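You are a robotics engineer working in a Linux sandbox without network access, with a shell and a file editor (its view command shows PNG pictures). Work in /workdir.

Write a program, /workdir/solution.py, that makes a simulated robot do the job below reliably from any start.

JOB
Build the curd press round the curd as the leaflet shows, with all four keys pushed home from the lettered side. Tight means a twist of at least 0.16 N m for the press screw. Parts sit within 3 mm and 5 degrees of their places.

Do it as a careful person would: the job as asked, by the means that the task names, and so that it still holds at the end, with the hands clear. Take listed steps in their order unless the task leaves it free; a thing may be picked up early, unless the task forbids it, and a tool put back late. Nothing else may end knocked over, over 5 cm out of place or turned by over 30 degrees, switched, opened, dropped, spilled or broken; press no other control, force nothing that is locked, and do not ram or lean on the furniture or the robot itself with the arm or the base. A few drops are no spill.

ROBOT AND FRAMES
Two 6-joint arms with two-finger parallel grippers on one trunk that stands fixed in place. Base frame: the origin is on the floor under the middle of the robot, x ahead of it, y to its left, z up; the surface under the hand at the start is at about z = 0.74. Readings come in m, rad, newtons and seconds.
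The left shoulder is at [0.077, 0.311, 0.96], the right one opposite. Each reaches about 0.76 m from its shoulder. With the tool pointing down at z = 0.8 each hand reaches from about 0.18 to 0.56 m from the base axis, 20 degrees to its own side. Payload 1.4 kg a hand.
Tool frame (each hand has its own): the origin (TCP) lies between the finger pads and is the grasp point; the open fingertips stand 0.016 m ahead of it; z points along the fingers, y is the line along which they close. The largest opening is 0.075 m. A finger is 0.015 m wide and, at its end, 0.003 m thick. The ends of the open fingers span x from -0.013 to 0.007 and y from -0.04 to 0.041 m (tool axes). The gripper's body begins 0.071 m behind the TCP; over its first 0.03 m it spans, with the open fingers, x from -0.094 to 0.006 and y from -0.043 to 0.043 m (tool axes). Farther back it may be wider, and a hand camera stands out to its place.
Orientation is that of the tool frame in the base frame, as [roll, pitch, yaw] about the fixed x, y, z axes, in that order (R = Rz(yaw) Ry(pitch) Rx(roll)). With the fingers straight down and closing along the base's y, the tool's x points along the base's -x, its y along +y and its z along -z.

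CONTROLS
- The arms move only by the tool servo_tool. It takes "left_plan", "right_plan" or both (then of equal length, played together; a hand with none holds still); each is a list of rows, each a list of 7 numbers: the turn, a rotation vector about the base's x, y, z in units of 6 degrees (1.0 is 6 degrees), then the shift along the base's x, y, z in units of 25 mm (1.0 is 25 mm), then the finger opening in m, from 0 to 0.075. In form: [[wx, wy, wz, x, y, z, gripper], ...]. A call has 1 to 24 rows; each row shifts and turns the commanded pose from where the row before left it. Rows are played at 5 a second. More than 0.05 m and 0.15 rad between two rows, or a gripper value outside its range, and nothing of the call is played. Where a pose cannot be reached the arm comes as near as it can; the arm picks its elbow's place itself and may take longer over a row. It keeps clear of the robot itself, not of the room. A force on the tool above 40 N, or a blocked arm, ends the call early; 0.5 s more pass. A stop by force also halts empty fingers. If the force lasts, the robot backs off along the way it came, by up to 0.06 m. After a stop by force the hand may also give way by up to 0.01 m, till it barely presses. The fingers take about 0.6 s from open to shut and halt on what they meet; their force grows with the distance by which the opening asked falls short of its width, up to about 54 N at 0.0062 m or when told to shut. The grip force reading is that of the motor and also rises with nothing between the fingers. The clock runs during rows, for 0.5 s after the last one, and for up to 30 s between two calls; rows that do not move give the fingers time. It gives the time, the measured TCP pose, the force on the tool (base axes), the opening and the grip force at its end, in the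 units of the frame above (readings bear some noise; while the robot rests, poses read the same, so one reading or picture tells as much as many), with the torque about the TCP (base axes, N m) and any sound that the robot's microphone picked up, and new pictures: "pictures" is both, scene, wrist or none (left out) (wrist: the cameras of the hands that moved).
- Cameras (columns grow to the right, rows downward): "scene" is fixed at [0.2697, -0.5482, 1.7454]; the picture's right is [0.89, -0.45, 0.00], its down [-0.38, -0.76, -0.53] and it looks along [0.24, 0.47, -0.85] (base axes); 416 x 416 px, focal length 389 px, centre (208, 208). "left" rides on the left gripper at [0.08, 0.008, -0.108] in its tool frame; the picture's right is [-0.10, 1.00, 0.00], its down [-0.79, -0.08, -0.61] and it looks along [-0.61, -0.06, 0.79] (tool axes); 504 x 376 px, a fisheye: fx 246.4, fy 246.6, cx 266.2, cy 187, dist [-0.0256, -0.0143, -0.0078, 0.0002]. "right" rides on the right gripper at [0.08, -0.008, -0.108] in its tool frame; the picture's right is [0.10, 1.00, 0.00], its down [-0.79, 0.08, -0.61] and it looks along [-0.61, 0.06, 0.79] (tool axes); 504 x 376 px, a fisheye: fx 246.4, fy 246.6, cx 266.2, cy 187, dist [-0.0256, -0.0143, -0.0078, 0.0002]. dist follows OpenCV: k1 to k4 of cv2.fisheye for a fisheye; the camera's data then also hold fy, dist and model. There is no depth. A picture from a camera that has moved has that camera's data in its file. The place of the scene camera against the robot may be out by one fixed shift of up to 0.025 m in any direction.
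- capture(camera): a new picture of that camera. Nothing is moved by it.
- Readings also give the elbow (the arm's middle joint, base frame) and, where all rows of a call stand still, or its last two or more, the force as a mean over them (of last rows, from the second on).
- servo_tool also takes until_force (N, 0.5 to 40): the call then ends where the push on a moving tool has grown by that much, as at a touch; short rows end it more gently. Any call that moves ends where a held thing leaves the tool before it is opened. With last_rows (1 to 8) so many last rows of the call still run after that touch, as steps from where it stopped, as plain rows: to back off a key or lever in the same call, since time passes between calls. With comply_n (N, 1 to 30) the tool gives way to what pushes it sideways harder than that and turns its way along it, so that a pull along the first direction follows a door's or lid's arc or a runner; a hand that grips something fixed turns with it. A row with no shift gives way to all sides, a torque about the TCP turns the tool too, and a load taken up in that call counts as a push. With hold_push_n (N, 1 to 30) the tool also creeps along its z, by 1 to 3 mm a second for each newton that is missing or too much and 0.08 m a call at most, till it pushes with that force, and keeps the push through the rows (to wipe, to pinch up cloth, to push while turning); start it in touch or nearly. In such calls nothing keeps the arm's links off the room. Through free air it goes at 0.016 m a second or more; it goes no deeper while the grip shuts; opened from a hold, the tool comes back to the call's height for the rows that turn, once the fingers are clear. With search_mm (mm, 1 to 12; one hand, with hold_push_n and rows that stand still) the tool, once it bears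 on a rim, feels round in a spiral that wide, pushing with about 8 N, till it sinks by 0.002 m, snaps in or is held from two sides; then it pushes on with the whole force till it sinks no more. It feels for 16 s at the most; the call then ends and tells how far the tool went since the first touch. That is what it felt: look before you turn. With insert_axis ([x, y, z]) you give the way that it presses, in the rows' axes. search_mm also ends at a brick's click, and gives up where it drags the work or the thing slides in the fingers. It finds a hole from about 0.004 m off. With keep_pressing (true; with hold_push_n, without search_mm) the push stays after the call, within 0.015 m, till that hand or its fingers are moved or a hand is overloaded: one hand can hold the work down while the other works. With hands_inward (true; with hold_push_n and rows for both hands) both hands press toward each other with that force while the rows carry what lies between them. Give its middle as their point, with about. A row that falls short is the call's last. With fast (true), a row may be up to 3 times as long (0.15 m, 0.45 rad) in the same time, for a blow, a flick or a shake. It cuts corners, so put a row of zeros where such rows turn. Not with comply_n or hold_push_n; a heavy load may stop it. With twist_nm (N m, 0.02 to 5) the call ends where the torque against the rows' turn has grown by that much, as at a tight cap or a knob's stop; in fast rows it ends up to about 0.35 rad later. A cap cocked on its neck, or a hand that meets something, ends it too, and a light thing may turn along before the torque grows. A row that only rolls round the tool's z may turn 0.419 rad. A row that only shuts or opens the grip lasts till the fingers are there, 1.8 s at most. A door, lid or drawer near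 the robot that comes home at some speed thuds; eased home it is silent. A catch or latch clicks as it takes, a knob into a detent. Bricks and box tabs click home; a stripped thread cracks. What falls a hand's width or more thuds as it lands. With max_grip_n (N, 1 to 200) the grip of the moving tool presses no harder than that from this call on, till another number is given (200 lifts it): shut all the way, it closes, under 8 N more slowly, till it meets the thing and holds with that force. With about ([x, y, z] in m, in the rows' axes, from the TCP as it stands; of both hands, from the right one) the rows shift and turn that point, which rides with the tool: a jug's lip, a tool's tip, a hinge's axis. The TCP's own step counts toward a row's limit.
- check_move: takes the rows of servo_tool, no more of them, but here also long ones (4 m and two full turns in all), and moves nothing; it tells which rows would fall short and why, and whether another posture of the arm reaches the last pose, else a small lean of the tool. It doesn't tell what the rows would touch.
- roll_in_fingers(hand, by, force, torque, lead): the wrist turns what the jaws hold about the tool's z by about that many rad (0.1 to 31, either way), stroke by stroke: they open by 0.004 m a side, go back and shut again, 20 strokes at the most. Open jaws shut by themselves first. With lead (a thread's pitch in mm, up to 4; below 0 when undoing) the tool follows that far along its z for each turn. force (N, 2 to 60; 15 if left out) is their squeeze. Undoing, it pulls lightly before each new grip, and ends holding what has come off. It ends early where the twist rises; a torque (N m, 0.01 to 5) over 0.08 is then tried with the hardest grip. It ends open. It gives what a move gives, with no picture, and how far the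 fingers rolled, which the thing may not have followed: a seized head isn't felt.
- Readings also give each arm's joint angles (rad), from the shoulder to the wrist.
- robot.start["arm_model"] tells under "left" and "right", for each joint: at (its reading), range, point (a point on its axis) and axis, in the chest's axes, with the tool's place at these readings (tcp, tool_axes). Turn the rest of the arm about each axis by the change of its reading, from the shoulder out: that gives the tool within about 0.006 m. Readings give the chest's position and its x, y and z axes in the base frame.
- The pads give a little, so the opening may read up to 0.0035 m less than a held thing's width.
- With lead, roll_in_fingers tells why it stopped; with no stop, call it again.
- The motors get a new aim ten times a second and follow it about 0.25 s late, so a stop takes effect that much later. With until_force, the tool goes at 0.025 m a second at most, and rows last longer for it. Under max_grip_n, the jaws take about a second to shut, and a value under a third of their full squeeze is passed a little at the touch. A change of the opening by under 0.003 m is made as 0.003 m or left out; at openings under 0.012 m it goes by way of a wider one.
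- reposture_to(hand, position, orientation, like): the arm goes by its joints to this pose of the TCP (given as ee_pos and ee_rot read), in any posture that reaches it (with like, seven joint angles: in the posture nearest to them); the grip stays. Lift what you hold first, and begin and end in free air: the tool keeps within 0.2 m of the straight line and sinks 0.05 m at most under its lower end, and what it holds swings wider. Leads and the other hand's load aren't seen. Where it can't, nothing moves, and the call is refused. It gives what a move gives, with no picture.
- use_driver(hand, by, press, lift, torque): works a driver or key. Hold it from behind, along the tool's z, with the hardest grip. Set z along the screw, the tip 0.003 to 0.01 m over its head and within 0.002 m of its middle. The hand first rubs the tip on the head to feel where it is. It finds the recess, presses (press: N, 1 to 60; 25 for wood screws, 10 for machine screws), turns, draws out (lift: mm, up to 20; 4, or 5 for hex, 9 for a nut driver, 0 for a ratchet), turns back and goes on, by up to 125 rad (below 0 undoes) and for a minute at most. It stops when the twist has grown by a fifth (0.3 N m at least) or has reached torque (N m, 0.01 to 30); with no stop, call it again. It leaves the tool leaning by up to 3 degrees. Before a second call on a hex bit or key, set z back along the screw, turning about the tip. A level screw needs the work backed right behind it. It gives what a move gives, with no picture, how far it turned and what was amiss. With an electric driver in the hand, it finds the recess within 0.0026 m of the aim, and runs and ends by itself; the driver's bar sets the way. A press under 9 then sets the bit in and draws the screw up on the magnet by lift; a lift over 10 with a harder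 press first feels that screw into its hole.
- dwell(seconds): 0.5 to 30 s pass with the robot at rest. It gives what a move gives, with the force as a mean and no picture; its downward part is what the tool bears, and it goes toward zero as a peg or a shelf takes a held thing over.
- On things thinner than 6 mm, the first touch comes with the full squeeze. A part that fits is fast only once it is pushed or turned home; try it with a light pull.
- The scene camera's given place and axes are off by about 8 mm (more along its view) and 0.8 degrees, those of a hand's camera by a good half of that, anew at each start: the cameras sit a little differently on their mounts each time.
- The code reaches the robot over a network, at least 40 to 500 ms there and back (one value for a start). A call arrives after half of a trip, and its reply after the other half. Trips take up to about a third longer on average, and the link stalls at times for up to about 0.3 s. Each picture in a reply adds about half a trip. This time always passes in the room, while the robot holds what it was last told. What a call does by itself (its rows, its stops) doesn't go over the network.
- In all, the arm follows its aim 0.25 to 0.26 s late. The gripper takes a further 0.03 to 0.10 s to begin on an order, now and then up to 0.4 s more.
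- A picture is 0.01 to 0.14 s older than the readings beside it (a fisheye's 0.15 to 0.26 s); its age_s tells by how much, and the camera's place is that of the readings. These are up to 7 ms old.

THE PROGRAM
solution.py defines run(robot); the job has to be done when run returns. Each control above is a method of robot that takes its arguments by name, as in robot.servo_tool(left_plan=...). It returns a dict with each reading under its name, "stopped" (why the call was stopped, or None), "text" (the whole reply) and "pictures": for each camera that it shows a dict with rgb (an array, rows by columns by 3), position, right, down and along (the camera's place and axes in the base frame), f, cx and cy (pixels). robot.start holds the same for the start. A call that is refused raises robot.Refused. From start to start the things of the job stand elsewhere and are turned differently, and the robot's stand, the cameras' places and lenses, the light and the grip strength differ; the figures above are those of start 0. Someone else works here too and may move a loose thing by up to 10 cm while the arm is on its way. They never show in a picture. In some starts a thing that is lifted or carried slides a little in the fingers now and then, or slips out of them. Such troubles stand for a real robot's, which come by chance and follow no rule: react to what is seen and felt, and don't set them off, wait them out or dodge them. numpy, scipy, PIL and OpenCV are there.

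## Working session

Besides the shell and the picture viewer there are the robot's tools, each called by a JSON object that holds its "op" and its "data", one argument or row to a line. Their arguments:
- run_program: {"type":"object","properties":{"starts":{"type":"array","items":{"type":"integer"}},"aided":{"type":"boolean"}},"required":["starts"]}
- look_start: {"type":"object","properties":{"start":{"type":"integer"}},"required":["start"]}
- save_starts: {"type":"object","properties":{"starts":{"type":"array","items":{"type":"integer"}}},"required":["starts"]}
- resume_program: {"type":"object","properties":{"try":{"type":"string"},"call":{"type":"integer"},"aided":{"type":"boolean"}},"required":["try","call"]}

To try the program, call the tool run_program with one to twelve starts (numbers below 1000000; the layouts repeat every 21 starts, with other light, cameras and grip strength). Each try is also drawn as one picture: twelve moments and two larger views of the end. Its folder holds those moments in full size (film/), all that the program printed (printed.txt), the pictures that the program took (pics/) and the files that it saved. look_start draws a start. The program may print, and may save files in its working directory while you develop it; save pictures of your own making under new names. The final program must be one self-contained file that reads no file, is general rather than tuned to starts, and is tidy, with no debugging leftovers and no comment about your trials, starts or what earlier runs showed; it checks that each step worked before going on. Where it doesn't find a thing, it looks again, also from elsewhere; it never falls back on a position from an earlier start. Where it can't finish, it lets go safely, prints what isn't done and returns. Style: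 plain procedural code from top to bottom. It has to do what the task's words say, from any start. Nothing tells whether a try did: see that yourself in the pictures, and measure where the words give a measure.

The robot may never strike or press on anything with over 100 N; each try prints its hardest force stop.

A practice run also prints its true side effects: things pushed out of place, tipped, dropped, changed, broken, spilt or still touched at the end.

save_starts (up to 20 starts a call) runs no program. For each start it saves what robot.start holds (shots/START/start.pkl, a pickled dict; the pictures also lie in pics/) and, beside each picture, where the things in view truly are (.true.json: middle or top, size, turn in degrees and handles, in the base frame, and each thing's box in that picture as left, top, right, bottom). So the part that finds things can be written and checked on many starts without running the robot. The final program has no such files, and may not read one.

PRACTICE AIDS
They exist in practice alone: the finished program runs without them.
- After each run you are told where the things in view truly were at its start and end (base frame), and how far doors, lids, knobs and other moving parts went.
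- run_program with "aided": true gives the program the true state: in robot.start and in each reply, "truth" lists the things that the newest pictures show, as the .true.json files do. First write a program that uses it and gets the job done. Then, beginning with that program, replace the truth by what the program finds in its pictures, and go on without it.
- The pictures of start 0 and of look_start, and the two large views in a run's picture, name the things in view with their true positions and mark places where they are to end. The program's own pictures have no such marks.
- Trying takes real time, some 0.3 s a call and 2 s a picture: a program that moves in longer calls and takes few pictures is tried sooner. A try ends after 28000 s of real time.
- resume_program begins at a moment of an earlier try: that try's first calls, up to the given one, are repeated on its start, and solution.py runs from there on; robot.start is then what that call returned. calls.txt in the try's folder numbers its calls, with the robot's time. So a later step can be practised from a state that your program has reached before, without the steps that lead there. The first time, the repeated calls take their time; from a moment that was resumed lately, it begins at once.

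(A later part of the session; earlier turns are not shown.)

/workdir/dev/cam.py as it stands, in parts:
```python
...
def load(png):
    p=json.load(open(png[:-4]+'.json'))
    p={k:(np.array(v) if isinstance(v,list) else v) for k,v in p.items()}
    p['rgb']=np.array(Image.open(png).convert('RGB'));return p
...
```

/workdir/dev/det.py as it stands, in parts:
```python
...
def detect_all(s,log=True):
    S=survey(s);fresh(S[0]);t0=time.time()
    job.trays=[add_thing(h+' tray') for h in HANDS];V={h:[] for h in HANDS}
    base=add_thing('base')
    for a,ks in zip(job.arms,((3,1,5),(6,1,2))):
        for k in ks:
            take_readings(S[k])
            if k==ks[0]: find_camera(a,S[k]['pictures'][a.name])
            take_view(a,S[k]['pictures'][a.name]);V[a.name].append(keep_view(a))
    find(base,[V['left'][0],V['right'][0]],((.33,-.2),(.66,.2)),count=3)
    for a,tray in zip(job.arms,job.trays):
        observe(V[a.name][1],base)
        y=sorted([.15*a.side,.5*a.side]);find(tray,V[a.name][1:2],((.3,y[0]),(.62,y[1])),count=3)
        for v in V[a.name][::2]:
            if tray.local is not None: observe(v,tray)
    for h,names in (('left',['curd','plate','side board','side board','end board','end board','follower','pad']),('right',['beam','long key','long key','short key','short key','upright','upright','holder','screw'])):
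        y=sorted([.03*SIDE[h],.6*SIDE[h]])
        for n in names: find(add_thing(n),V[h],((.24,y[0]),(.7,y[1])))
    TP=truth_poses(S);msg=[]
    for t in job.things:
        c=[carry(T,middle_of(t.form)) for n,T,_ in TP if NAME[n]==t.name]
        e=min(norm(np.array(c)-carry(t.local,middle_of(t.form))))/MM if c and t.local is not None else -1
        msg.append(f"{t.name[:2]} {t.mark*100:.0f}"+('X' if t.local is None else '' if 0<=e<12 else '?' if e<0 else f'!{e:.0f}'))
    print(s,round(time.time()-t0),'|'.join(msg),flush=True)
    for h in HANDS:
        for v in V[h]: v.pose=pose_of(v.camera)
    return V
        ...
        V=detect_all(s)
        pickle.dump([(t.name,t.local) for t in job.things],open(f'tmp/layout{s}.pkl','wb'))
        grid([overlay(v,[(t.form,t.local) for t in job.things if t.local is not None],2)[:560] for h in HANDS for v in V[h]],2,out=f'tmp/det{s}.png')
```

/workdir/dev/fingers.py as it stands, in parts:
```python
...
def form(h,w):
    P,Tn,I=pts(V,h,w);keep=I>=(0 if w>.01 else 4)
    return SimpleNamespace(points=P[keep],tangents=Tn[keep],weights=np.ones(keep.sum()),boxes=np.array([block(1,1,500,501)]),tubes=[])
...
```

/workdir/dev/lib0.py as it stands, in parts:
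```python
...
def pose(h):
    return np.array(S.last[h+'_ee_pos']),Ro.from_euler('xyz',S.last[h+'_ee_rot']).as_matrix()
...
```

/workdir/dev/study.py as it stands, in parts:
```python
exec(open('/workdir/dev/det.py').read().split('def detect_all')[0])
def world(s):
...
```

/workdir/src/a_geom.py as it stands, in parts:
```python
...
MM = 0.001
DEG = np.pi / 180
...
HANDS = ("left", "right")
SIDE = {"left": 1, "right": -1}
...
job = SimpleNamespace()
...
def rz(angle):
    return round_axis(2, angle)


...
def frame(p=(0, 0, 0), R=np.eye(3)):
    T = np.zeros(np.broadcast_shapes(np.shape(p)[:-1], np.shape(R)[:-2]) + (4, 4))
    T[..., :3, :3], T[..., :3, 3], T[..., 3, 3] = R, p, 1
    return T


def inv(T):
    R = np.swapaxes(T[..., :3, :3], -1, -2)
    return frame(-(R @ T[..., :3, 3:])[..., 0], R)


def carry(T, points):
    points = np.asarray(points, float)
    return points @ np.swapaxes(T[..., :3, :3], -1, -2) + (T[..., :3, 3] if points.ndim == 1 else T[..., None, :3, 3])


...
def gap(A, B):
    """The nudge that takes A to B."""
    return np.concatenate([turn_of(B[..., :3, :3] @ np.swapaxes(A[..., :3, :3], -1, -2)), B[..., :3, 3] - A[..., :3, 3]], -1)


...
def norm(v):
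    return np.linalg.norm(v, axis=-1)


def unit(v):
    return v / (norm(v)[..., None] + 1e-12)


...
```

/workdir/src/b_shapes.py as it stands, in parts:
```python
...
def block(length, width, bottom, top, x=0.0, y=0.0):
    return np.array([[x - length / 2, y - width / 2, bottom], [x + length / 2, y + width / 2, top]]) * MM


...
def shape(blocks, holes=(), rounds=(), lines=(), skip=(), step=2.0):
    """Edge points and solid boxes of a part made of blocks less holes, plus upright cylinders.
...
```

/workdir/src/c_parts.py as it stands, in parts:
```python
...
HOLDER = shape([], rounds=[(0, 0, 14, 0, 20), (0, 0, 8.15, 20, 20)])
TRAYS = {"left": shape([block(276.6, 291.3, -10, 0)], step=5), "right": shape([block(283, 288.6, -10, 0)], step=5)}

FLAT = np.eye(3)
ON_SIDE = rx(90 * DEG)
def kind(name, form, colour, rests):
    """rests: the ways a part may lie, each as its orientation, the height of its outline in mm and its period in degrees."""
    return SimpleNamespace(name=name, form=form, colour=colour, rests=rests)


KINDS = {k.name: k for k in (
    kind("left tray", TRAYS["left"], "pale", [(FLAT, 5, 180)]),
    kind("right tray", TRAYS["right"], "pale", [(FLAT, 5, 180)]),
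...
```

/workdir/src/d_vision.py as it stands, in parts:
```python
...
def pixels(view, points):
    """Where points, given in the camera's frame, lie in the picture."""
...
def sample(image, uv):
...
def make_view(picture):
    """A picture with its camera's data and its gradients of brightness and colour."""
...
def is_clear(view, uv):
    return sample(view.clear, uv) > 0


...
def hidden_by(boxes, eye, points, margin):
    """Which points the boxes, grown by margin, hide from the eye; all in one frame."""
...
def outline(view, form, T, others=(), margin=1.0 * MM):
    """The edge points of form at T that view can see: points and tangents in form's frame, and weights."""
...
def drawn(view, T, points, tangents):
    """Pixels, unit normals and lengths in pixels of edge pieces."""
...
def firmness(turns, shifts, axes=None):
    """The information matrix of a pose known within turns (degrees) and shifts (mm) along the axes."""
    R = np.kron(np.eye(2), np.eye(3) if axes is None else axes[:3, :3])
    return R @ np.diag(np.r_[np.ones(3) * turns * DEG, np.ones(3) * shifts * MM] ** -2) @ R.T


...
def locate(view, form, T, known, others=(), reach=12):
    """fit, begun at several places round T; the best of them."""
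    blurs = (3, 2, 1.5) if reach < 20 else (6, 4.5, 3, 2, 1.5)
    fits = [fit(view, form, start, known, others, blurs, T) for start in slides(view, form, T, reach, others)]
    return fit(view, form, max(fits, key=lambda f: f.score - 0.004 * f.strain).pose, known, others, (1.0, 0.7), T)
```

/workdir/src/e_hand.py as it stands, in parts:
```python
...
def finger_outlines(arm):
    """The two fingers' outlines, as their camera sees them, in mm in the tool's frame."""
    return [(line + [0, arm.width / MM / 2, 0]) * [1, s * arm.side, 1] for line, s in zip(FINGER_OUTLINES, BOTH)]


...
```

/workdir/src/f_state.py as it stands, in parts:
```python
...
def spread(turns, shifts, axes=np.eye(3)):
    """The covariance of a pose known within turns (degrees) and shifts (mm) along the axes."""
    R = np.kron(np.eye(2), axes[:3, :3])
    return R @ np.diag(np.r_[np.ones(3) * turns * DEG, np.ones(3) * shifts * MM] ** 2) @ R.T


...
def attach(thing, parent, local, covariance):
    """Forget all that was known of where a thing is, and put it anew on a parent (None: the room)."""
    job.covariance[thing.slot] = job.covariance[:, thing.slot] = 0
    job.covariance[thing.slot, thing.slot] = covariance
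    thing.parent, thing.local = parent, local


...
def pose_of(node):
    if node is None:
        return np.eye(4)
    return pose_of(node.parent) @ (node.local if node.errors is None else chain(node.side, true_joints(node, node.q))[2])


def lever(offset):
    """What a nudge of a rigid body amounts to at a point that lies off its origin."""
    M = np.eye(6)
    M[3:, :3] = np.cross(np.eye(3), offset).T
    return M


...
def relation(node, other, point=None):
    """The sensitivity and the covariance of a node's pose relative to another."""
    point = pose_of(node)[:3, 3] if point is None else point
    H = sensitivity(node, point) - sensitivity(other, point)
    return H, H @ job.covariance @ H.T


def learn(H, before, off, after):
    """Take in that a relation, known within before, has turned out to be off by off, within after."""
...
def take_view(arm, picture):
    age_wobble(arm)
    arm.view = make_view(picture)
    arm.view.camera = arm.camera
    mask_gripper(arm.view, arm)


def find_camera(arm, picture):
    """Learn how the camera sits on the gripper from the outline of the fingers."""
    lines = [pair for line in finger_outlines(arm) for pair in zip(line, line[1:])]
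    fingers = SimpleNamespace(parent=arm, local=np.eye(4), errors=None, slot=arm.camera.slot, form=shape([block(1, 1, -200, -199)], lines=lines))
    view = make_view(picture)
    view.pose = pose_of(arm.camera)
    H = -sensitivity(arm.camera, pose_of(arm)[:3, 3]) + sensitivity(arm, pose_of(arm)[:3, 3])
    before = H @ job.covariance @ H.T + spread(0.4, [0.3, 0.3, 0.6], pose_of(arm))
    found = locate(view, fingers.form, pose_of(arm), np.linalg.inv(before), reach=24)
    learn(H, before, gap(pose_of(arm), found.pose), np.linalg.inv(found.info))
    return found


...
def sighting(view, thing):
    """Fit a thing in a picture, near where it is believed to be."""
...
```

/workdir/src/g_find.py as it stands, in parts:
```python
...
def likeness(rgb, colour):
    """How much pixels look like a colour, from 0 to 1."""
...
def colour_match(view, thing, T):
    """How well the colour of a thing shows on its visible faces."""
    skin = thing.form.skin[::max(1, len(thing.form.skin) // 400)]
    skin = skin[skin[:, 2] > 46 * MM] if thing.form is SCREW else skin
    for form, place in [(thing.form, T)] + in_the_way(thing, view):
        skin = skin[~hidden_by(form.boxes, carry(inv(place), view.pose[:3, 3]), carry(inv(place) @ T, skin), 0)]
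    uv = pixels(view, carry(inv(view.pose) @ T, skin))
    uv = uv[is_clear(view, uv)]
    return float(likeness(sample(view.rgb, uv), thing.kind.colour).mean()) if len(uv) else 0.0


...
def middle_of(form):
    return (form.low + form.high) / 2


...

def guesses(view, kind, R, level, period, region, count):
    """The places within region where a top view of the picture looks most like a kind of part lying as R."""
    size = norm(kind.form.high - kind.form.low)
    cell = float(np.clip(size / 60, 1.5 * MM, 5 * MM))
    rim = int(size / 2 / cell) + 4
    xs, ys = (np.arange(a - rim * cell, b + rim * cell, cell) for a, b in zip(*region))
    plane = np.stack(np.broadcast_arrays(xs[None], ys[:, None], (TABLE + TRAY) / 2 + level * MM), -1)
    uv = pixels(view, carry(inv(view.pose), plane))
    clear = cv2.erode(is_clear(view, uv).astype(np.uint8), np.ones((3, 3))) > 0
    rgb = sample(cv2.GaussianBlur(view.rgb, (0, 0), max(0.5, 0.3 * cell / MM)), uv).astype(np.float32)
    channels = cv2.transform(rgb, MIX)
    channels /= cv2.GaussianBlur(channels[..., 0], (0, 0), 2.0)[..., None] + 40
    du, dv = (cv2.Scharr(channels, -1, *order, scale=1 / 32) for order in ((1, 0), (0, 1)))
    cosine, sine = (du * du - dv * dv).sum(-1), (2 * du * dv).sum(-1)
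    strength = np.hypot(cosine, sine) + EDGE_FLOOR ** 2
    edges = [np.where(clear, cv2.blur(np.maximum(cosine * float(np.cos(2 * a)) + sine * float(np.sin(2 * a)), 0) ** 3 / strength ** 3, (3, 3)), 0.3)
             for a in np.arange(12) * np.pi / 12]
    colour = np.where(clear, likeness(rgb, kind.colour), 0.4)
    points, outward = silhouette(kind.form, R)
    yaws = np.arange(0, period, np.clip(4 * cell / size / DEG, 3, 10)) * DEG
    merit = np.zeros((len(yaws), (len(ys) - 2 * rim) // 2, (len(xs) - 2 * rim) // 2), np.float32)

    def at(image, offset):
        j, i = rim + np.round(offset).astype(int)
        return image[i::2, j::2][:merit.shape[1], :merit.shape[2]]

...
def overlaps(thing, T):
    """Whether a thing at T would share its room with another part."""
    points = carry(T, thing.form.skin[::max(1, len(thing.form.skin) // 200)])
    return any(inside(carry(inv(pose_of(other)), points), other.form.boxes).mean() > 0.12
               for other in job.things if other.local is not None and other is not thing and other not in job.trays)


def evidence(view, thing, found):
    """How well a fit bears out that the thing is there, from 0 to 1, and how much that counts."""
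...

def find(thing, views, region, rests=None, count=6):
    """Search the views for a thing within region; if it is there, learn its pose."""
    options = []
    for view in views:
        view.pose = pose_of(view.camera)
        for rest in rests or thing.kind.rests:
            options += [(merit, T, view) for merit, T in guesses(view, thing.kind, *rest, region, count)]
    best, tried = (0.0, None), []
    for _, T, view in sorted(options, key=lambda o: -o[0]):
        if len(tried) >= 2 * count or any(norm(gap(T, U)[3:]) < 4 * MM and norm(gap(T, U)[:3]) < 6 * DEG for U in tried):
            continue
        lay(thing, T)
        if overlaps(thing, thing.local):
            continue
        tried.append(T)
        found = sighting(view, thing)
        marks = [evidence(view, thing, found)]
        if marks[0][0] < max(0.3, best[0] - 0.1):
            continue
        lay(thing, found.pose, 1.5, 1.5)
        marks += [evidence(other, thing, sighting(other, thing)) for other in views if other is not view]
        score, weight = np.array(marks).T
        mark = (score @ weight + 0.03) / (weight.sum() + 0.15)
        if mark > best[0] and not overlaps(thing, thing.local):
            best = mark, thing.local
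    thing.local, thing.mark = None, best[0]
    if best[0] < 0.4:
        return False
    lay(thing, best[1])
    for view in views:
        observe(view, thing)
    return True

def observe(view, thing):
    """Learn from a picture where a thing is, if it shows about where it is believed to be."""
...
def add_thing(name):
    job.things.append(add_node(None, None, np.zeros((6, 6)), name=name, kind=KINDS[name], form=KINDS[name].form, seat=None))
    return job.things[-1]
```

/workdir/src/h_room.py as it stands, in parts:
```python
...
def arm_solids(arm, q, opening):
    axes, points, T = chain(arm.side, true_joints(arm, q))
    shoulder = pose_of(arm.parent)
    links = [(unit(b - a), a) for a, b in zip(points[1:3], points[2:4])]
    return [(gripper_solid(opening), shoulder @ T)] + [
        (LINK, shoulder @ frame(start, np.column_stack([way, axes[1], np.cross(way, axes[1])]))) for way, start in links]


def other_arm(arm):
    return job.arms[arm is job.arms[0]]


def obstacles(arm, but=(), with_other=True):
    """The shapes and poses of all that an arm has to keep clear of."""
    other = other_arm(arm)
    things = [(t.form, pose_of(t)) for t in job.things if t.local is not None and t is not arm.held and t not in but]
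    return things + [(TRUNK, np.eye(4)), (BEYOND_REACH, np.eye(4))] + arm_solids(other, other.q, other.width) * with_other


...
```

```bash
cd /workdir; python3 - <<'E'
s=open('src/c_parts.py').read()
s=s.replace('''TRAYS = {"left": shape([block(276.6, 291.3, -10, 0)], step=5), "right": shape([block(283, 288.6, -10, 0)], step=5)}
''','''TRAYS = {"left": shape([block(276.6, 291.3, -10, 0)], step=5), "right": shape([block(283, 288.6, -10, 0)], step=5)}
''')
s+='''
# The racks and rests of the trays: what each is made for, where (mm) and how turned.
ALONG_X = rz(-90 * DEG)
RACKS = {
    "left": [("side board", (x, 64, 0), ALONG_X) for x in (56, 111)] + [("end board", (x, -91, 0), FLAT) for x in (56, 111)],
    "right": [("long key", (-105, y, 8), ALONG_X) for y in (114, 64)] + [("short key", (-105, y, 8), ALONG_X) for y in (14, -36)]
    + [("upright", (x, 124, 13), ON_SIDE @ rz(90 * DEG)) for x in (3, 55)] + [("holder", (-90, -106, 0), FLAT)]}
'''
open('src/c_parts.py','w').write(s)
s=open('src/g_find.py').read()
s=s.replace('''    skin = thing.form.skin[::max(1, len(thing.form.skin) // 400)]
''','''    skin = thing.form.skin[::max(1, len(thing.form.skin) // 400)]
    if thing in job.trays:
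        rim = thing.form.points[thing.form.points[:, 2] > -0.1 * MM]
        inner, outer = (pixels(view, carry(inv(view.pose) @ T, rim * scale)) for scale in (0.95, 1.09))
        both = is_clear(view, inner) & is_clear(view, outer)
        return float(np.mean(likeness(sample(view.rgb, inner), "pale") * likeness(sample(view.rgb, outer), "green") * both) / max(both.mean(), 0.1))
''')
s=s.replace('''    edges = [np.where(clear,''','''    clear &= sample(view.taken, uv) == 0
    edges = [np.where(clear,''').replace("(3, 3)), 0.3)","(3, 3)), 0.2)").replace("likeness(rgb, kind.colour), 0.4)","likeness(rgb, kind.colour), 0.3)")
s=s.replace('''    options = []
    for view in views:
        view.pose = pose_of(view.camera)
''','''    options, thing.local = [], None
    for view in views:
        view.pose = pose_of(view.camera)
        view.taken = covered_by_parts(view)
''')
s=s.replace('''def guesses(''','''def covered_by_parts(view):
    """Where the parts that are already known show in a picture."""
    covered = np.zeros_like(view.clear)
    for thing in job.things:
        if thing.local is not None and thing not in job.trays:
            for box in thing.form.boxes:
                points = carry(inv(view.pose) @ pose_of(thing), np.stack(np.meshgrid(*np.linspace(*box, 3).T), -1).reshape(-1, 3))
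                if points[:, 2].min() > 0:
                    cv2.fillConvexPoly(covered, cv2.convexHull(np.round(pixels(view, points)).astype(np.int32)), 1)
    return covered


def guesses(''')
s=s.replace('''        score, weight = np.array(marks).T
        mark = (score @ weight + 0.03) / (weight.sum() + 0.15)
        if mark > best[0] and not overlaps(thing, thing.local):
            best = mark, thing.local''','''        if verdict(marks) > best[0] and not overlaps(thing, thing.local):
            best = verdict(marks), thing.local''')
s=s.replace('''def find(''','''def verdict(marks):
    score, weight = np.array(marks).T
    return (score @ weight + 0.03) / (weight.sum() + 0.15)


def confirm(thing, views):
    """Whether the views show a thing about where it is believed to be; if so its pose is learnt, else forgotten."""
    thing.mark = verdict([evidence(view, thing, sighting(view, thing)) for view in views])
    if thing.mark < 0.33:
        thing.local = None
        return False
    for view in views:
        observe(view, thing)
    return True


def find(''')
open('src/g_find.py','w').write(s)
s=open('dev/det.py').read()
a=s.index("    for h,names in");b=s.index("    TP=truth_poses")
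s=s[:a]+'''    for h,tray in zip(HANDS,job.trays):
        T=pose_of(tray)
        if T[0,0]<0: tray.local=T=T@frame(R=rz(np.pi))
        new=[add_thing(n) for n,_,_ in RACKS[h]]
        for t,(n,p,R) in zip(new,RACKS[h]): attach(t,tray,frame(np.array(p)*MM,R),spread([.7,.7,1.5],[2.5,2.5,.5]) if n!='holder' else spread(.5,[8,8,.5]))
        for t in new: confirm(t,V[h])
        pickle.dump([t.local for t in new],open(f'tmp/rack{h}{s}.pkl','wb'))
    for h,names in (('left',['curd','plate','follower','pad']),('right',['beam','screw'])):
        y=sorted([.03*SIDE[h],.6*SIDE[h]])
        for n in names: find(add_thing(n),V[h],((.24,y[0]),(.68,y[1])))
'''+s[b:]
s=s.replace("carry(t.local,middle_of","carry(pose_of(t),middle_of").replace("(t.name,t.local) for t in job.things]","(t.name,t.local if t.local is None else pose_of(t)) for t in job.things]").replace("(t.form,t.local)","(t.form,pose_of(t))")
open('dev/det.py','w').write(s)
E
python3 dev/det.py 0 1 2 3 4 5 6 7 8 9 > tmp/o1.txt 2>&1 & python3 dev/det.py 10 11 12 13 14 15 16 17 18 19 > tmp/o2.txt 2>&1; wait; cat tmp/o1.txt tmp/o2.txt
```

```text
0 27 le 50!14|ri 69|ba 72|si 44!16|si 32X|en 57!13|en 59!13|lo 66|lo 64|sh 63|sh 68|up 69|up 65|ho 39?|cu 57!17|pl 42!18|fo 53!13|pa 63!12|be 79|sc 55?
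1 25 le 48|ri 63|ba 78|si 64|si 38|en 64|en 59|lo 71|lo 72|sh 57|sh 56|up 72|up 60|ho 64?|cu 58|pl 64|fo 60|pa 17X|be 74|sc 54?
2 27 le 43|ri 61|ba 76|si 76|si 69|en 64|en 65|lo 6X|lo 6X|sh 7X|sh 17X|up 16X|up 13X|ho 21X|cu 67|pl 57|fo 68|pa 56|be 67|sc 52?
3 26 le 42|ri 61|ba 76|si 38!12|si 40!13|en 61|en 59|lo 5X|lo 2X|sh 2X|sh 2X|up 15X|up 12X|ho 24X|cu 57|pl 53|fo 57|pa 40!31|be 73|sc 57?
4 23 le 49|ri 65|ba 78|si 65|si 42|en 52|en 63|lo 7X|lo 5X|sh 6X|sh 5X|up 17X|up 12X|ho 23X|cu 59|pl 67|fo 51|pa 57|be 74|sc 54?
5 18 le 59|ri 65|ba 75|si 73|si 53|en 56|en 62|lo 63|lo 64|sh 62|sh 65|up 70|up 60|ho 77?|cu 61|pl 55|fo 67|pa 58|be 70|sc 62?
6 19 le 40|ri 64|ba 71|si 65|si 67|en 61|en 66|lo 8X|lo 9X|sh 5X|sh 5X|up 12X|up 13X|ho 20X|cu 65|pl 56|fo 56|pa 64|be 69|sc 60
7 18 le 48|ri 55|ba 74|si 65|si 63|en 54|en 59|lo -1X|lo 4X|sh 11X|sh 4X|up 17X|up 11X|ho 24X|cu 59|pl 57|fo 59|pa 31X|be 80|sc 56?
8 17 le 53|ri 68|ba 76|si 69|si 72|en 63|en 67|lo 8X|lo 8X|sh 11X|sh 8X|up 23X|up 12X|ho 25X|cu 66|pl 49|fo 48|pa 60|be 77|sc 58?
9 17 le 50|ri 61|ba 71|si 74|si 67|en 67|en 67|lo 60|lo 60|sh 60|sh 60|up 65|up 53|ho 45?|cu 56|pl 69|fo 57|pa 57|be 66|sc 54?
10 26 le 48!12|ri 60|ba 72|si 76!13|si 68!13|en 65!12|en 60!13|lo 5X|lo 2X|sh 5X|sh 2X|up 15X|up 10X|ho 22X|cu 58|pl 53|fo 56!13|pa 58|be 73|sc 56?
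11 24 le 58!15|ri 64|ba 71|si 79!14|si 70!14|en 67|en 68!12|lo 3X|lo 7X|sh 8X|sh 4X|up 18X|up 14X|ho 23X|cu 61!15|pl 67!15|fo 52|pa 0X|be 70|sc 55
12 26 le 56|ri 69|ba 76|si 71|si 74|en 60|en 60|lo 7X|lo 8X|sh 13X|sh 8X|up 22X|up 13X|ho 22X|cu 58|pl 59|fo 32X|pa 75|be 75|sc 47?
13 28 le 56|ri 67|ba 75|si 74|si 71|en 60|en 66|lo 3X|lo 1X|sh 13X|sh 4X|up 18X|up 11X|ho 26X|cu 58|pl 49|fo 62|pa 63|be 79|sc 52?
14 24 le 61|ri 58|ba 77|si 74|si 64|en 62|en 67|lo 77|lo 64|sh 57|sh 58|up 70|up 58|ho 62?|cu 62|pl 51|fo 56|pa 56|be 68|sc 62?
15 17 le 56|ri 69!19|ba 69!18|si 78|si 69!13|en 63!13|en 67!15|lo 9X|lo 9X|sh 10X|sh 3X|up 20X|up 11X|ho 26X|cu 58|pl 55|fo 60!12|pa 58|be 74!22|sc 55?
16 19 le 49|ri 59|ba 72|si 70|si 69|en 62|en 64|lo 66|lo 63|sh 65|sh 69|up 57|up 59|ho 43?|cu 51|pl 60|fo 47|pa 58|be 78|sc 61?
Traceback (most recent call last):
  File "/workdir/dev/det.py", line 39, in <module>
    V=detect_all(s)
  File "/workdir/dev/det.py", line 19, in detect_all
    T=pose_of(tray)
  File "/workdir/src/f_state.py", line 56, in pose_of
    return pose_of(node.parent) @ (node.local if node.errors is None else chain(node.side, true_joints(node, node.q))[2])
           ~~~~~~~~~~~~~~~~~~~~~^~~~~~~~~~~~~~~~~~~~~~~~~~~~~~~~~~~~~~~~~~~~~~~~~~~~~~~~~~~~~~~~~~~~~~~~~~~~~~~~~~~~~~~~~
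ValueError: matmul: Input operand 1 does not have enough dimensions (has 0, gufunc core with signature (n?,k),(k,m?)->(n?,m?) requires 1)
```

```bash
cd /workdir; sed -i 's/"pale", \[(FLAT, 5, 180)\]/"pale", [(rz(-30 * DEG), 5, 60)]/' src/c_parts.py; sed -i 's/0<=e<12/0<=e<20/' dev/det.py
python3 dev/det.py 0 1 2 3 4 5 6 7 8 9 > tmp/o1.txt 2>&1 & python3 dev/det.py 10 11 12 13 14 15 16 17 18 19 > tmp/o2.txt 2>&1; wait; cat tmp/o1.txt tmp/o2.txt
```

```text
0 19 le 50|ri 69|ba 72|si 44|si 32X|en 57|en 59|lo 66|lo 64|sh 63|sh 68|up 69|up 65|ho 39?|cu 57|pl 42|fo 53|pa 63|be 79|sc 55?
1 21 le 48|ri 63|ba 78|si 64|si 37|en 65|en 59|lo 71|lo 72|sh 57|sh 56|up 72|up 60|ho 64?|cu 58|pl 64|fo 60|pa 17X|be 74|sc 54?
2 21 le 43|ri 55|ba 76|si 75|si 69|en 64|en 65|lo 69|lo 66|sh 64|sh 58|up 61|up 65|ho 53?|cu 67|pl 57|fo 68|pa 56|be 70|sc 53?
3 19 le 42|ri 52|ba 76|si 38|si 40|en 61|en 59|lo 75|lo 67|sh 59|sh 64|up 64|up 61|ho 62?|cu 57|pl 52|fo 51|pa 40!28|be 73|sc 59?
4 22 le 48|ri 56|ba 78|si 65|si 42|en 52|en 63|lo 50|lo 59|sh 64|sh 66|up 67|up 62|ho 54?|cu 66|pl 67|fo 51|pa 57|be 76|sc 60?
5 21 le 59|ri 65|ba 75|si 73|si 53|en 56|en 62|lo 63|lo 64|sh 62|sh 65|up 70|up 60|ho 77?|cu 61|pl 55|fo 67|pa 58|be 70|sc 62?
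6 25 le 40|ri 53|ba 71|si 65|si 67|en 61|en 66|lo 70|lo 62|sh 64|sh 59|up 59|up 64|ho 50?|cu 65|pl 56|fo 56|pa 64|be 72|sc 62
7 23 le 48|ri 55|ba 74|si 65|si 63|en 54|en 59|lo 64|lo 65|sh 56|sh 63|up 62|up 69|ho 44?|cu 61|pl 57|fo 59|pa 40X|be 81|sc 57?
8 22 le 54|ri 65|ba 76|si 69|si 72|en 63|en 67|lo 62|lo 66|sh 68|sh 59|up 73|up 66|ho 65?|cu 67|pl 49|fo 48|pa 60|be 79|sc 57?
9 18 le 50|ri 61|ba 71|si 74|si 67|en 67|en 67|lo 60|lo 60|sh 60|sh 60|up 65|up 53|ho 45?|cu 52|pl 69|fo 57|pa 57|be 66|sc 54?
10 17 le 48|ri 59|ba 72|si 76|si 68|en 65|en 60|lo 59|lo 61|sh 59|sh 62|up 65|up 61|ho 49?|cu 59|pl 53|fo 57|pa 57|be 73|sc 62?
11 20 le 58|ri 58|ba 71|si 79|si 70|en 67|en 68|lo 71|lo 64|sh 62|sh 61|up 67|up 64|ho 44?|cu 61|pl 67|fo 53|pa 0X|be 73|sc 55
12 19 le 56|ri 68|ba 76|si 72|si 74|en 60|en 60|lo 65|lo 62|sh 62|sh 66|up 64|up 65|ho 41?|cu 59|pl 59|fo 43!178|pa 75|be 76|sc 46?
13 18 le 56|ri 67|ba 75|si 74|si 71|en 60|en 66|lo 65|lo 65|sh 62|sh 67|up 68|up 69|ho 52?|cu 59|pl 47|fo 61|pa 64|be 80|sc 51?
14 21 le 61|ri 58|ba 77|si 74|si 64|en 62|en 67|lo 77|lo 64|sh 57|sh 58|up 70|up 58|ho 62?|cu 62|pl 51|fo 56|pa 56|be 68|sc 62?
15 22 le 56|ri 65|ba 69|si 78|si 70|en 63|en 66|lo 64!21|lo 68|sh 63!22|sh 55!23|up 73!21|up 67!21|ho 62?|cu 58|pl 55|fo 60|pa 58|be 76!23|sc 56?
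16 23 le 49|ri 59|ba 72|si 70|si 69|en 62|en 64|lo 66|lo 63|sh 65|sh 69|up 57|up 59|ho 43?|cu 51|pl 60|fo 47|pa 58|be 78|sc 61?
Traceback (most recent call last):
  File "/workdir/dev/det.py", line 39, in <module>
    V=detect_all(s)
  File "/workdir/dev/det.py", line 19, in detect_all
    T=pose_of(tray)
  File "/workdir/src/f_state.py", line 56, in pose_of
    return pose_of(node.parent) @ (node.local if node.errors is None else chain(node.side, true_joints(node, node.q))[2])
           ~~~~~~~~~~~~~~~~~~~~~^~~~~~~~~~~~~~~~~~~~~~~~~~~~~~~~~~~~~~~~~~~~~~~~~~~~~~~~~~~~~~~~~~~~~~~~~~~~~~~~~~~~~~~~~
ValueError: matmul: Input operand 1 does not have enough dimensions (has 0, gufunc core with signature (n?,k),(k,m?)->(n?,m?) requires 1)
```

```bash
cd /workdir; python3 - <<'E'
import cv2,numpy as np
ims=[]
for s in (0,3,12,1):
    im=cv2.imread(f'tmp/det{s}.png');ims.append(im[:560,1008:][:, 150:900]);ims.append(im[560:1120,:1008][:,150:900])
cv2.imwrite('tmp/b.png',np.vstack([np.hstack(ims[2*i:2*i+2])[:480] for i in range(4)]))
E
```

```text
(no output)
```

View /workdir/tmp/b.png

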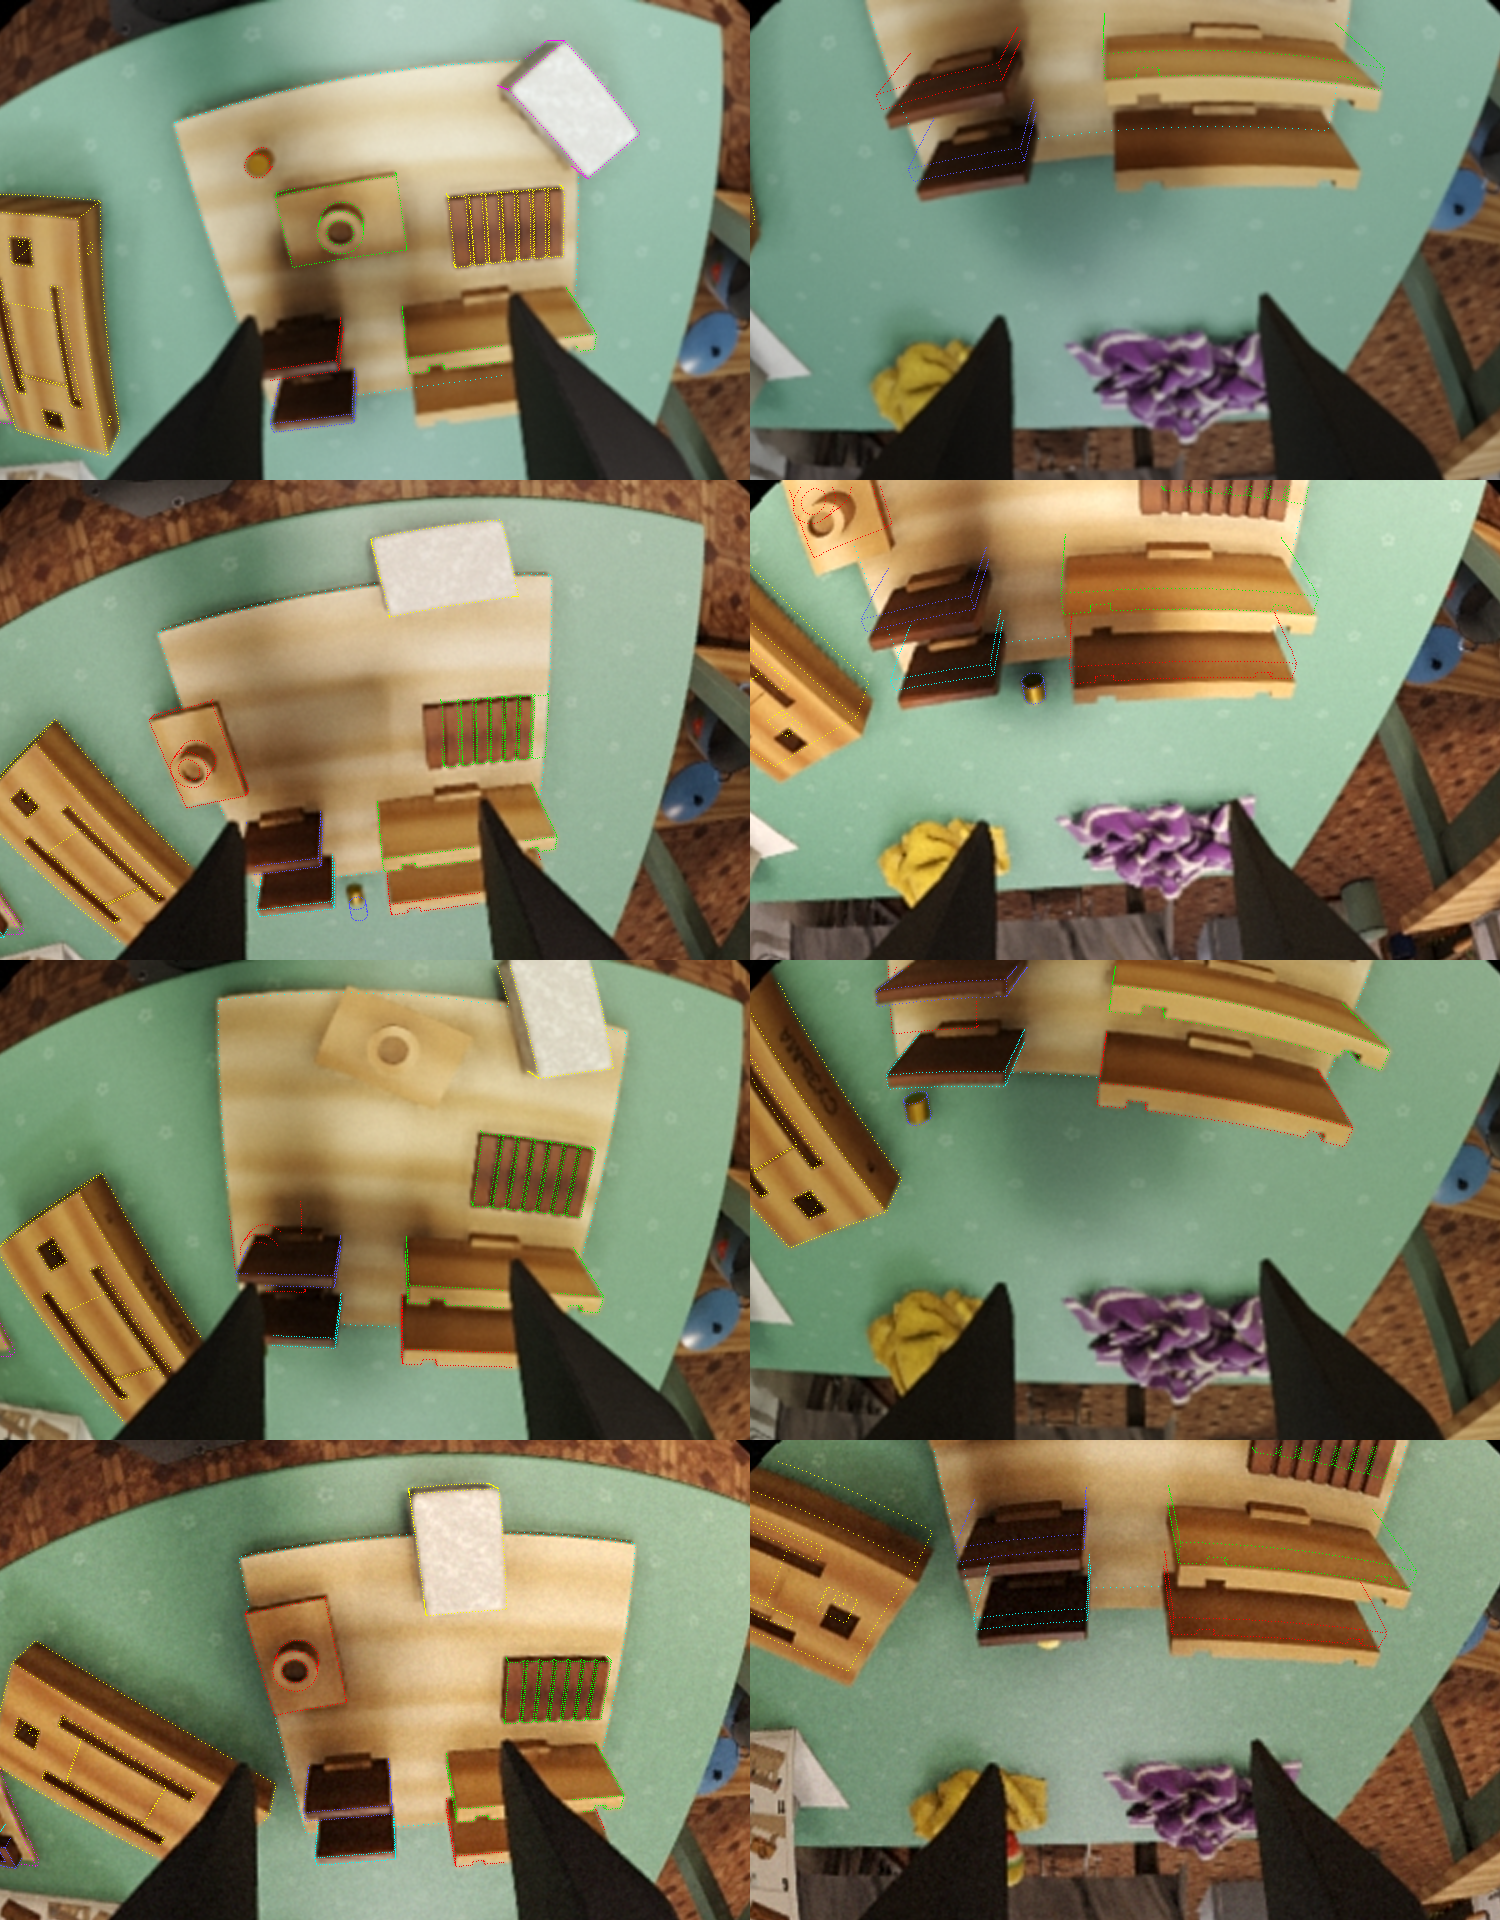

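```bash
cd /workdir; python3 - <<'E'
s=open('src/f_state.py').read()
a=s.index('def find_camera');
s=s[:a]+'''def edges_only(points, tangents, weights):
    return SimpleNamespace(points=points, tangents=tangents, weights=weights, boxes=np.zeros((0, 2, 3)), tubes=[])


def find_camera(arm, picture):
    """Learn how the camera sits on the gripper from the outline of the fingers."""
    fingers = shape([block(1, 1, -200, -199)], lines=[pair for line in finger_outlines(arm) for pair in zip(line, line[1:])])
    view, tool = make_view(picture), pose_of(arm)
    view.pose = pose_of(arm.camera)
    H, before = relation(arm, arm.camera)
    before += spread(0.4, [0.3, 0.3, 0.6], tool)
    found = locate(view, fingers, tool, np.linalg.inv(before), reach=24)
    learn(H, before, gap(tool, found.pose), np.linalg.inv(found.info))


def known_things():
    return [thing for thing in job.things if thing.local is not None]


def in_the_way(thing, view):
    """The other things, with their poses, that may hide a part of this one."""
    points = carry(pose_of(thing), thing.form.points[::max(1, len(thing.form.points) // 80)])
    others = [(other.form, pose_of(other)) for other in known_things() if other is not thing] + view.screens
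    return [(form, T) for form, T in others
            if hidden_by(np.array([[form.low, form.high]]), carry(inv(T), view.pose[:3, 3]), carry(inv(T), points), 8 * MM).any()]


def expectation(view, thing, point):
    """The relation of a thing to a camera, with what no picture can tell added to its covariance."""
    H, covariance = relation(thing, view.camera, point)
    sight = point - view.pose[:3, 3]
    covariance += spread(0.15, 0.1 + 0.7 * norm(sight))
    covariance[3:, 3:] += np.outer(sight, sight) * 0.003 ** 2
    return H, covariance


def doubt_in_pixels(view, covariance, T, point):
    """How far a point that rides with a pose may be from where it is expected in a picture."""
    sight = point - view.pose[:3, 3]
    across = (np.eye(3) - np.outer(unit(sight), unit(sight))) @ lever(point - T[:3, 3])[3:]
    return np.sqrt(np.linalg.eigvalsh(across @ covariance @ across.T)[-1]) / norm(sight) * view.focal[0]


def get_bearings(view):
    """Learn roughly where a camera is from all the things at rest that it sees, taken as one."""
    view.pose = pose_of(view.camera)
    seen = []
    for thing in known_things():
        T = pose_of(thing)
        if thing.parent not in job.arms and is_clear(view, pixels(view, carry(inv(view.pose) @ T, thing.form.points[::5]))).any():
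            points, tangents, weights = outline(view, thing.form, T, in_the_way(thing, view))
            seen.append((weights @ drawn(view, T, points, tangents)[2], thing, carry(T, points), tangents @ T[:3, :3].T, weights))
    if sum(item[0] for item in seen) < 150:
        return
    anchor = max(seen, key=lambda item: item[0])[1]
    points, tangents, weights = (np.concatenate([item[i] for item in seen]) for i in (2, 3, 4))
    T, thin = frame(points.mean(0)), len(points) // 700 + 1
    H, before = expectation(view, anchor, T[:3, 3])
    doubt = doubt_in_pixels(view, before, T, T[:3, 3])
    if doubt > 1.5:
        scene = edges_only(points[::thin] - T[:3, 3], tangents[::thin] * thin, weights[::thin])
        found = locate(view, scene, T, np.linalg.inv(before), reach=min(30, 6 + 3 * doubt))
        if found.score > 0.3:
            seen_to = np.linalg.inv(np.linalg.inv(found.info - np.linalg.inv(before) + firmness(30, 300)) + spread(0.3, 0.8))
            after = np.linalg.inv(np.linalg.inv(before) + seen_to)
            learn(H, before, gap(T, found.pose), after)


def sighting(view, thing):
    """Fit a thing in a picture, near where it is believed to be."""
    view.pose, T = pose_of(view.camera), pose_of(thing)
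    H, before = expectation(view, thing, T[:3, 3])
    doubt = doubt_in_pixels(view, before, T, carry(T, middle_of(thing.form)))
    others = in_the_way(thing, view)
    if doubt > 2:
        found = locate(view, thing.form, T, np.linalg.inv(before), others, min(30, 3 + 2 * doubt))
    else:
        found = fit(view, thing.form, T, np.linalg.inv(before), others, (3, 2, 1.5, 1.0, 0.7))
    found.lesson = H, before, gap(T, found.pose), np.linalg.inv(found.info)
    return found
'''
s=s.replace('''    arm.view.camera = arm.camera
''','''    other = other_arm(arm)
    arm.view.camera, arm.view.screens = arm.camera, arm_solids(other, other.q, other.width)
''')
open('src/f_state.py','w').write(s)
s=open('src/g_find.py').read()
s=s.replace('''    for thing in job.things:
        if thing.local is not None and thing not in job.trays:''','''    for thing in known_things():
        if thing not in job.trays:''').replace("for other in job.things if other.local is not None and other is not thing and","for other in known_things() if other is not thing and")
open('src/g_find.py','w').write(s)
s=open('dev/det.py').read()
s=s.replace('''        observe(V[a.name][1],base)
''','''        get_bearings(V[a.name][1]);observe(V[a.name][1],base)
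''').replace('''        for v in V[a.name][::2]:
            if tray.local is not None: observe(v,tray)
''','').replace("        for t in new: confirm","        for v in V[h]: get_bearings(v)\n        for v in V[h]: observe(v,tray)\n        for t in new: confirm").replace("        if T[0,0]<0: tray.local=T=T@frame(R=rz(np.pi))\n","").replace("        T=pose_of(tray)\n","        if tray.local is None: continue\n")
open('dev/det.py','w').write(s)
E
python3 dev/det.py 0 1 3 7 12 > tmp/o1.txt 2>&1 & python3 dev/det.py 15 17 18 19 > tmp/o2.txt 2>&1; wait; cat tmp/o1.txt tmp/o2.txt; python3 - <<'E'
import pickle,glob,numpy as np
for h,n in (('left',4),('right',7)):
    A=[[np.full(3,np.nan) if T is None else T[:3,3]*1000 for T in pickle.load(open(f,'rb'))] for f in glob.glob(f'/workdir/tmp/rack{h}*.pkl')]
    print(np.nanmedian(A,0).round(1).tolist(),np.nanstd(A,0).round(1).tolist())
E
```

```text
0 23 le 50|ri 69|ba 72|si 72|si 68|en 60|en 63|lo 66|lo 63|sh 63|sh 68|up 69|up 66|ho 37?|cu 57|pl 44|fo 55|pa 69|be 79|sc 55?
1 21 le 48|ri 62|ba 78|si 75|si 65|en 67|en 66|lo 71|lo 73|sh 58|sh 56|up 72|up 60|ho 64?|cu 59|pl 68|fo 56|pa 0X|be 73|sc 54?
3 24 le 42|ri 51|ba 76|si 74|si 68|en 65|en 69|lo 70|lo 65|sh 60|sh 64|up 64|up 60|ho 61?|cu 61|pl 58|fo 62|pa 70|be 74|sc 59?
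7 20 le 48|ri 56|ba 74|si 65|si 63|en 54|en 59|lo 64|lo 65|sh 57|sh 62|up 62|up 69|ho 44?|cu 60|pl 57|fo 59|pa 31X|be 81|sc 56?
12 32 le 56|ri 68|ba 76|si 72|si 75|en 58|en 60|lo 65|lo 62|sh 62|sh 65|up 64|up 65|ho 40?|cu 58|pl 59|fo 43!179|pa 75|be 75|sc 50?
15 21 le 56|ri 65!20|ba 69|si 78|si 70|en 63|en 66|lo 64!21|lo 68|sh 63!23|sh 55!23|up 73!22|up 67!22|ho 63?|cu 58|pl 55|fo 62|pa 57|be 76!24|sc 56?
17 19 le 39X|ri 65|ba 72|lo 71|lo 67|sh 67|sh 57|up 73|up 56|ho 75?|cu 66|pl 39X|fo 52|pa 56|be 72|sc 58?
18 22 le 46|ri 56!23|ba 72|si 69|si 60|en 68|en 59|lo 51|lo 65!20|sh 24X|sh 21X|up 25X|up 48|ho 49?|cu 58|pl 54|fo 53|pa 59|be 72|sc 60?
19 21 le 50|ri 67|ba 76|si 71|si 73|en 61|en 67|lo 65|lo 72|sh 63|sh 61|up 55|up 63|ho 52?|cu 45|pl 50|fo 63|pa 62|be 80|sc 60?
[[56.8, 65.1, 0.5], [111.8, 65.0, 0.3], [56.0, -90.8, -0.6], [110.5, -90.9, -0.8]] [[1.1, 0.4, 0.2], [1.0, 0.4, 0.2], [0.9, 0.5, 0.2], [0.9, 0.4, 0.3]]
[[-107.8, 114.7, 8.0], [-107.5, 64.8, 7.9], [-108.3, 14.4, 8.0], [-108.3, -35.5, 8.0], [0.1, 124.2, 12.5], [51.8, 124.6, 12.7], [-88.1, -98.9, -0.0]] [[2.1, 0.6, 0.1], [1.9, 0.6, 0.0], [1.2, 0.5, 0.0], [1.0, 0.5, 0.0], [4.1, 0.6, 0.3], [2.8, 0.8, 0.2], [6.5, 3.4, 0.0]]
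```

```bash
cd /workdir; python3 - <<'E'
import cv2,numpy as np
ims=[]
for s in (18,0,12,7):
    im=cv2.imread(f'tmp/det{s}.png');ims.append(im[1120:,:1008][:, 150:900])
for s in (17,0):
    im=cv2.imread(f'tmp/det{s}.png');ims.append(im[:560,1008:][:, 150:900])
cv2.imwrite('tmp/b.png',np.vstack([np.hstack(ims[2*i:2*i+2])[:480] for i in range(3)]))
E
```

```text
(no output)
```

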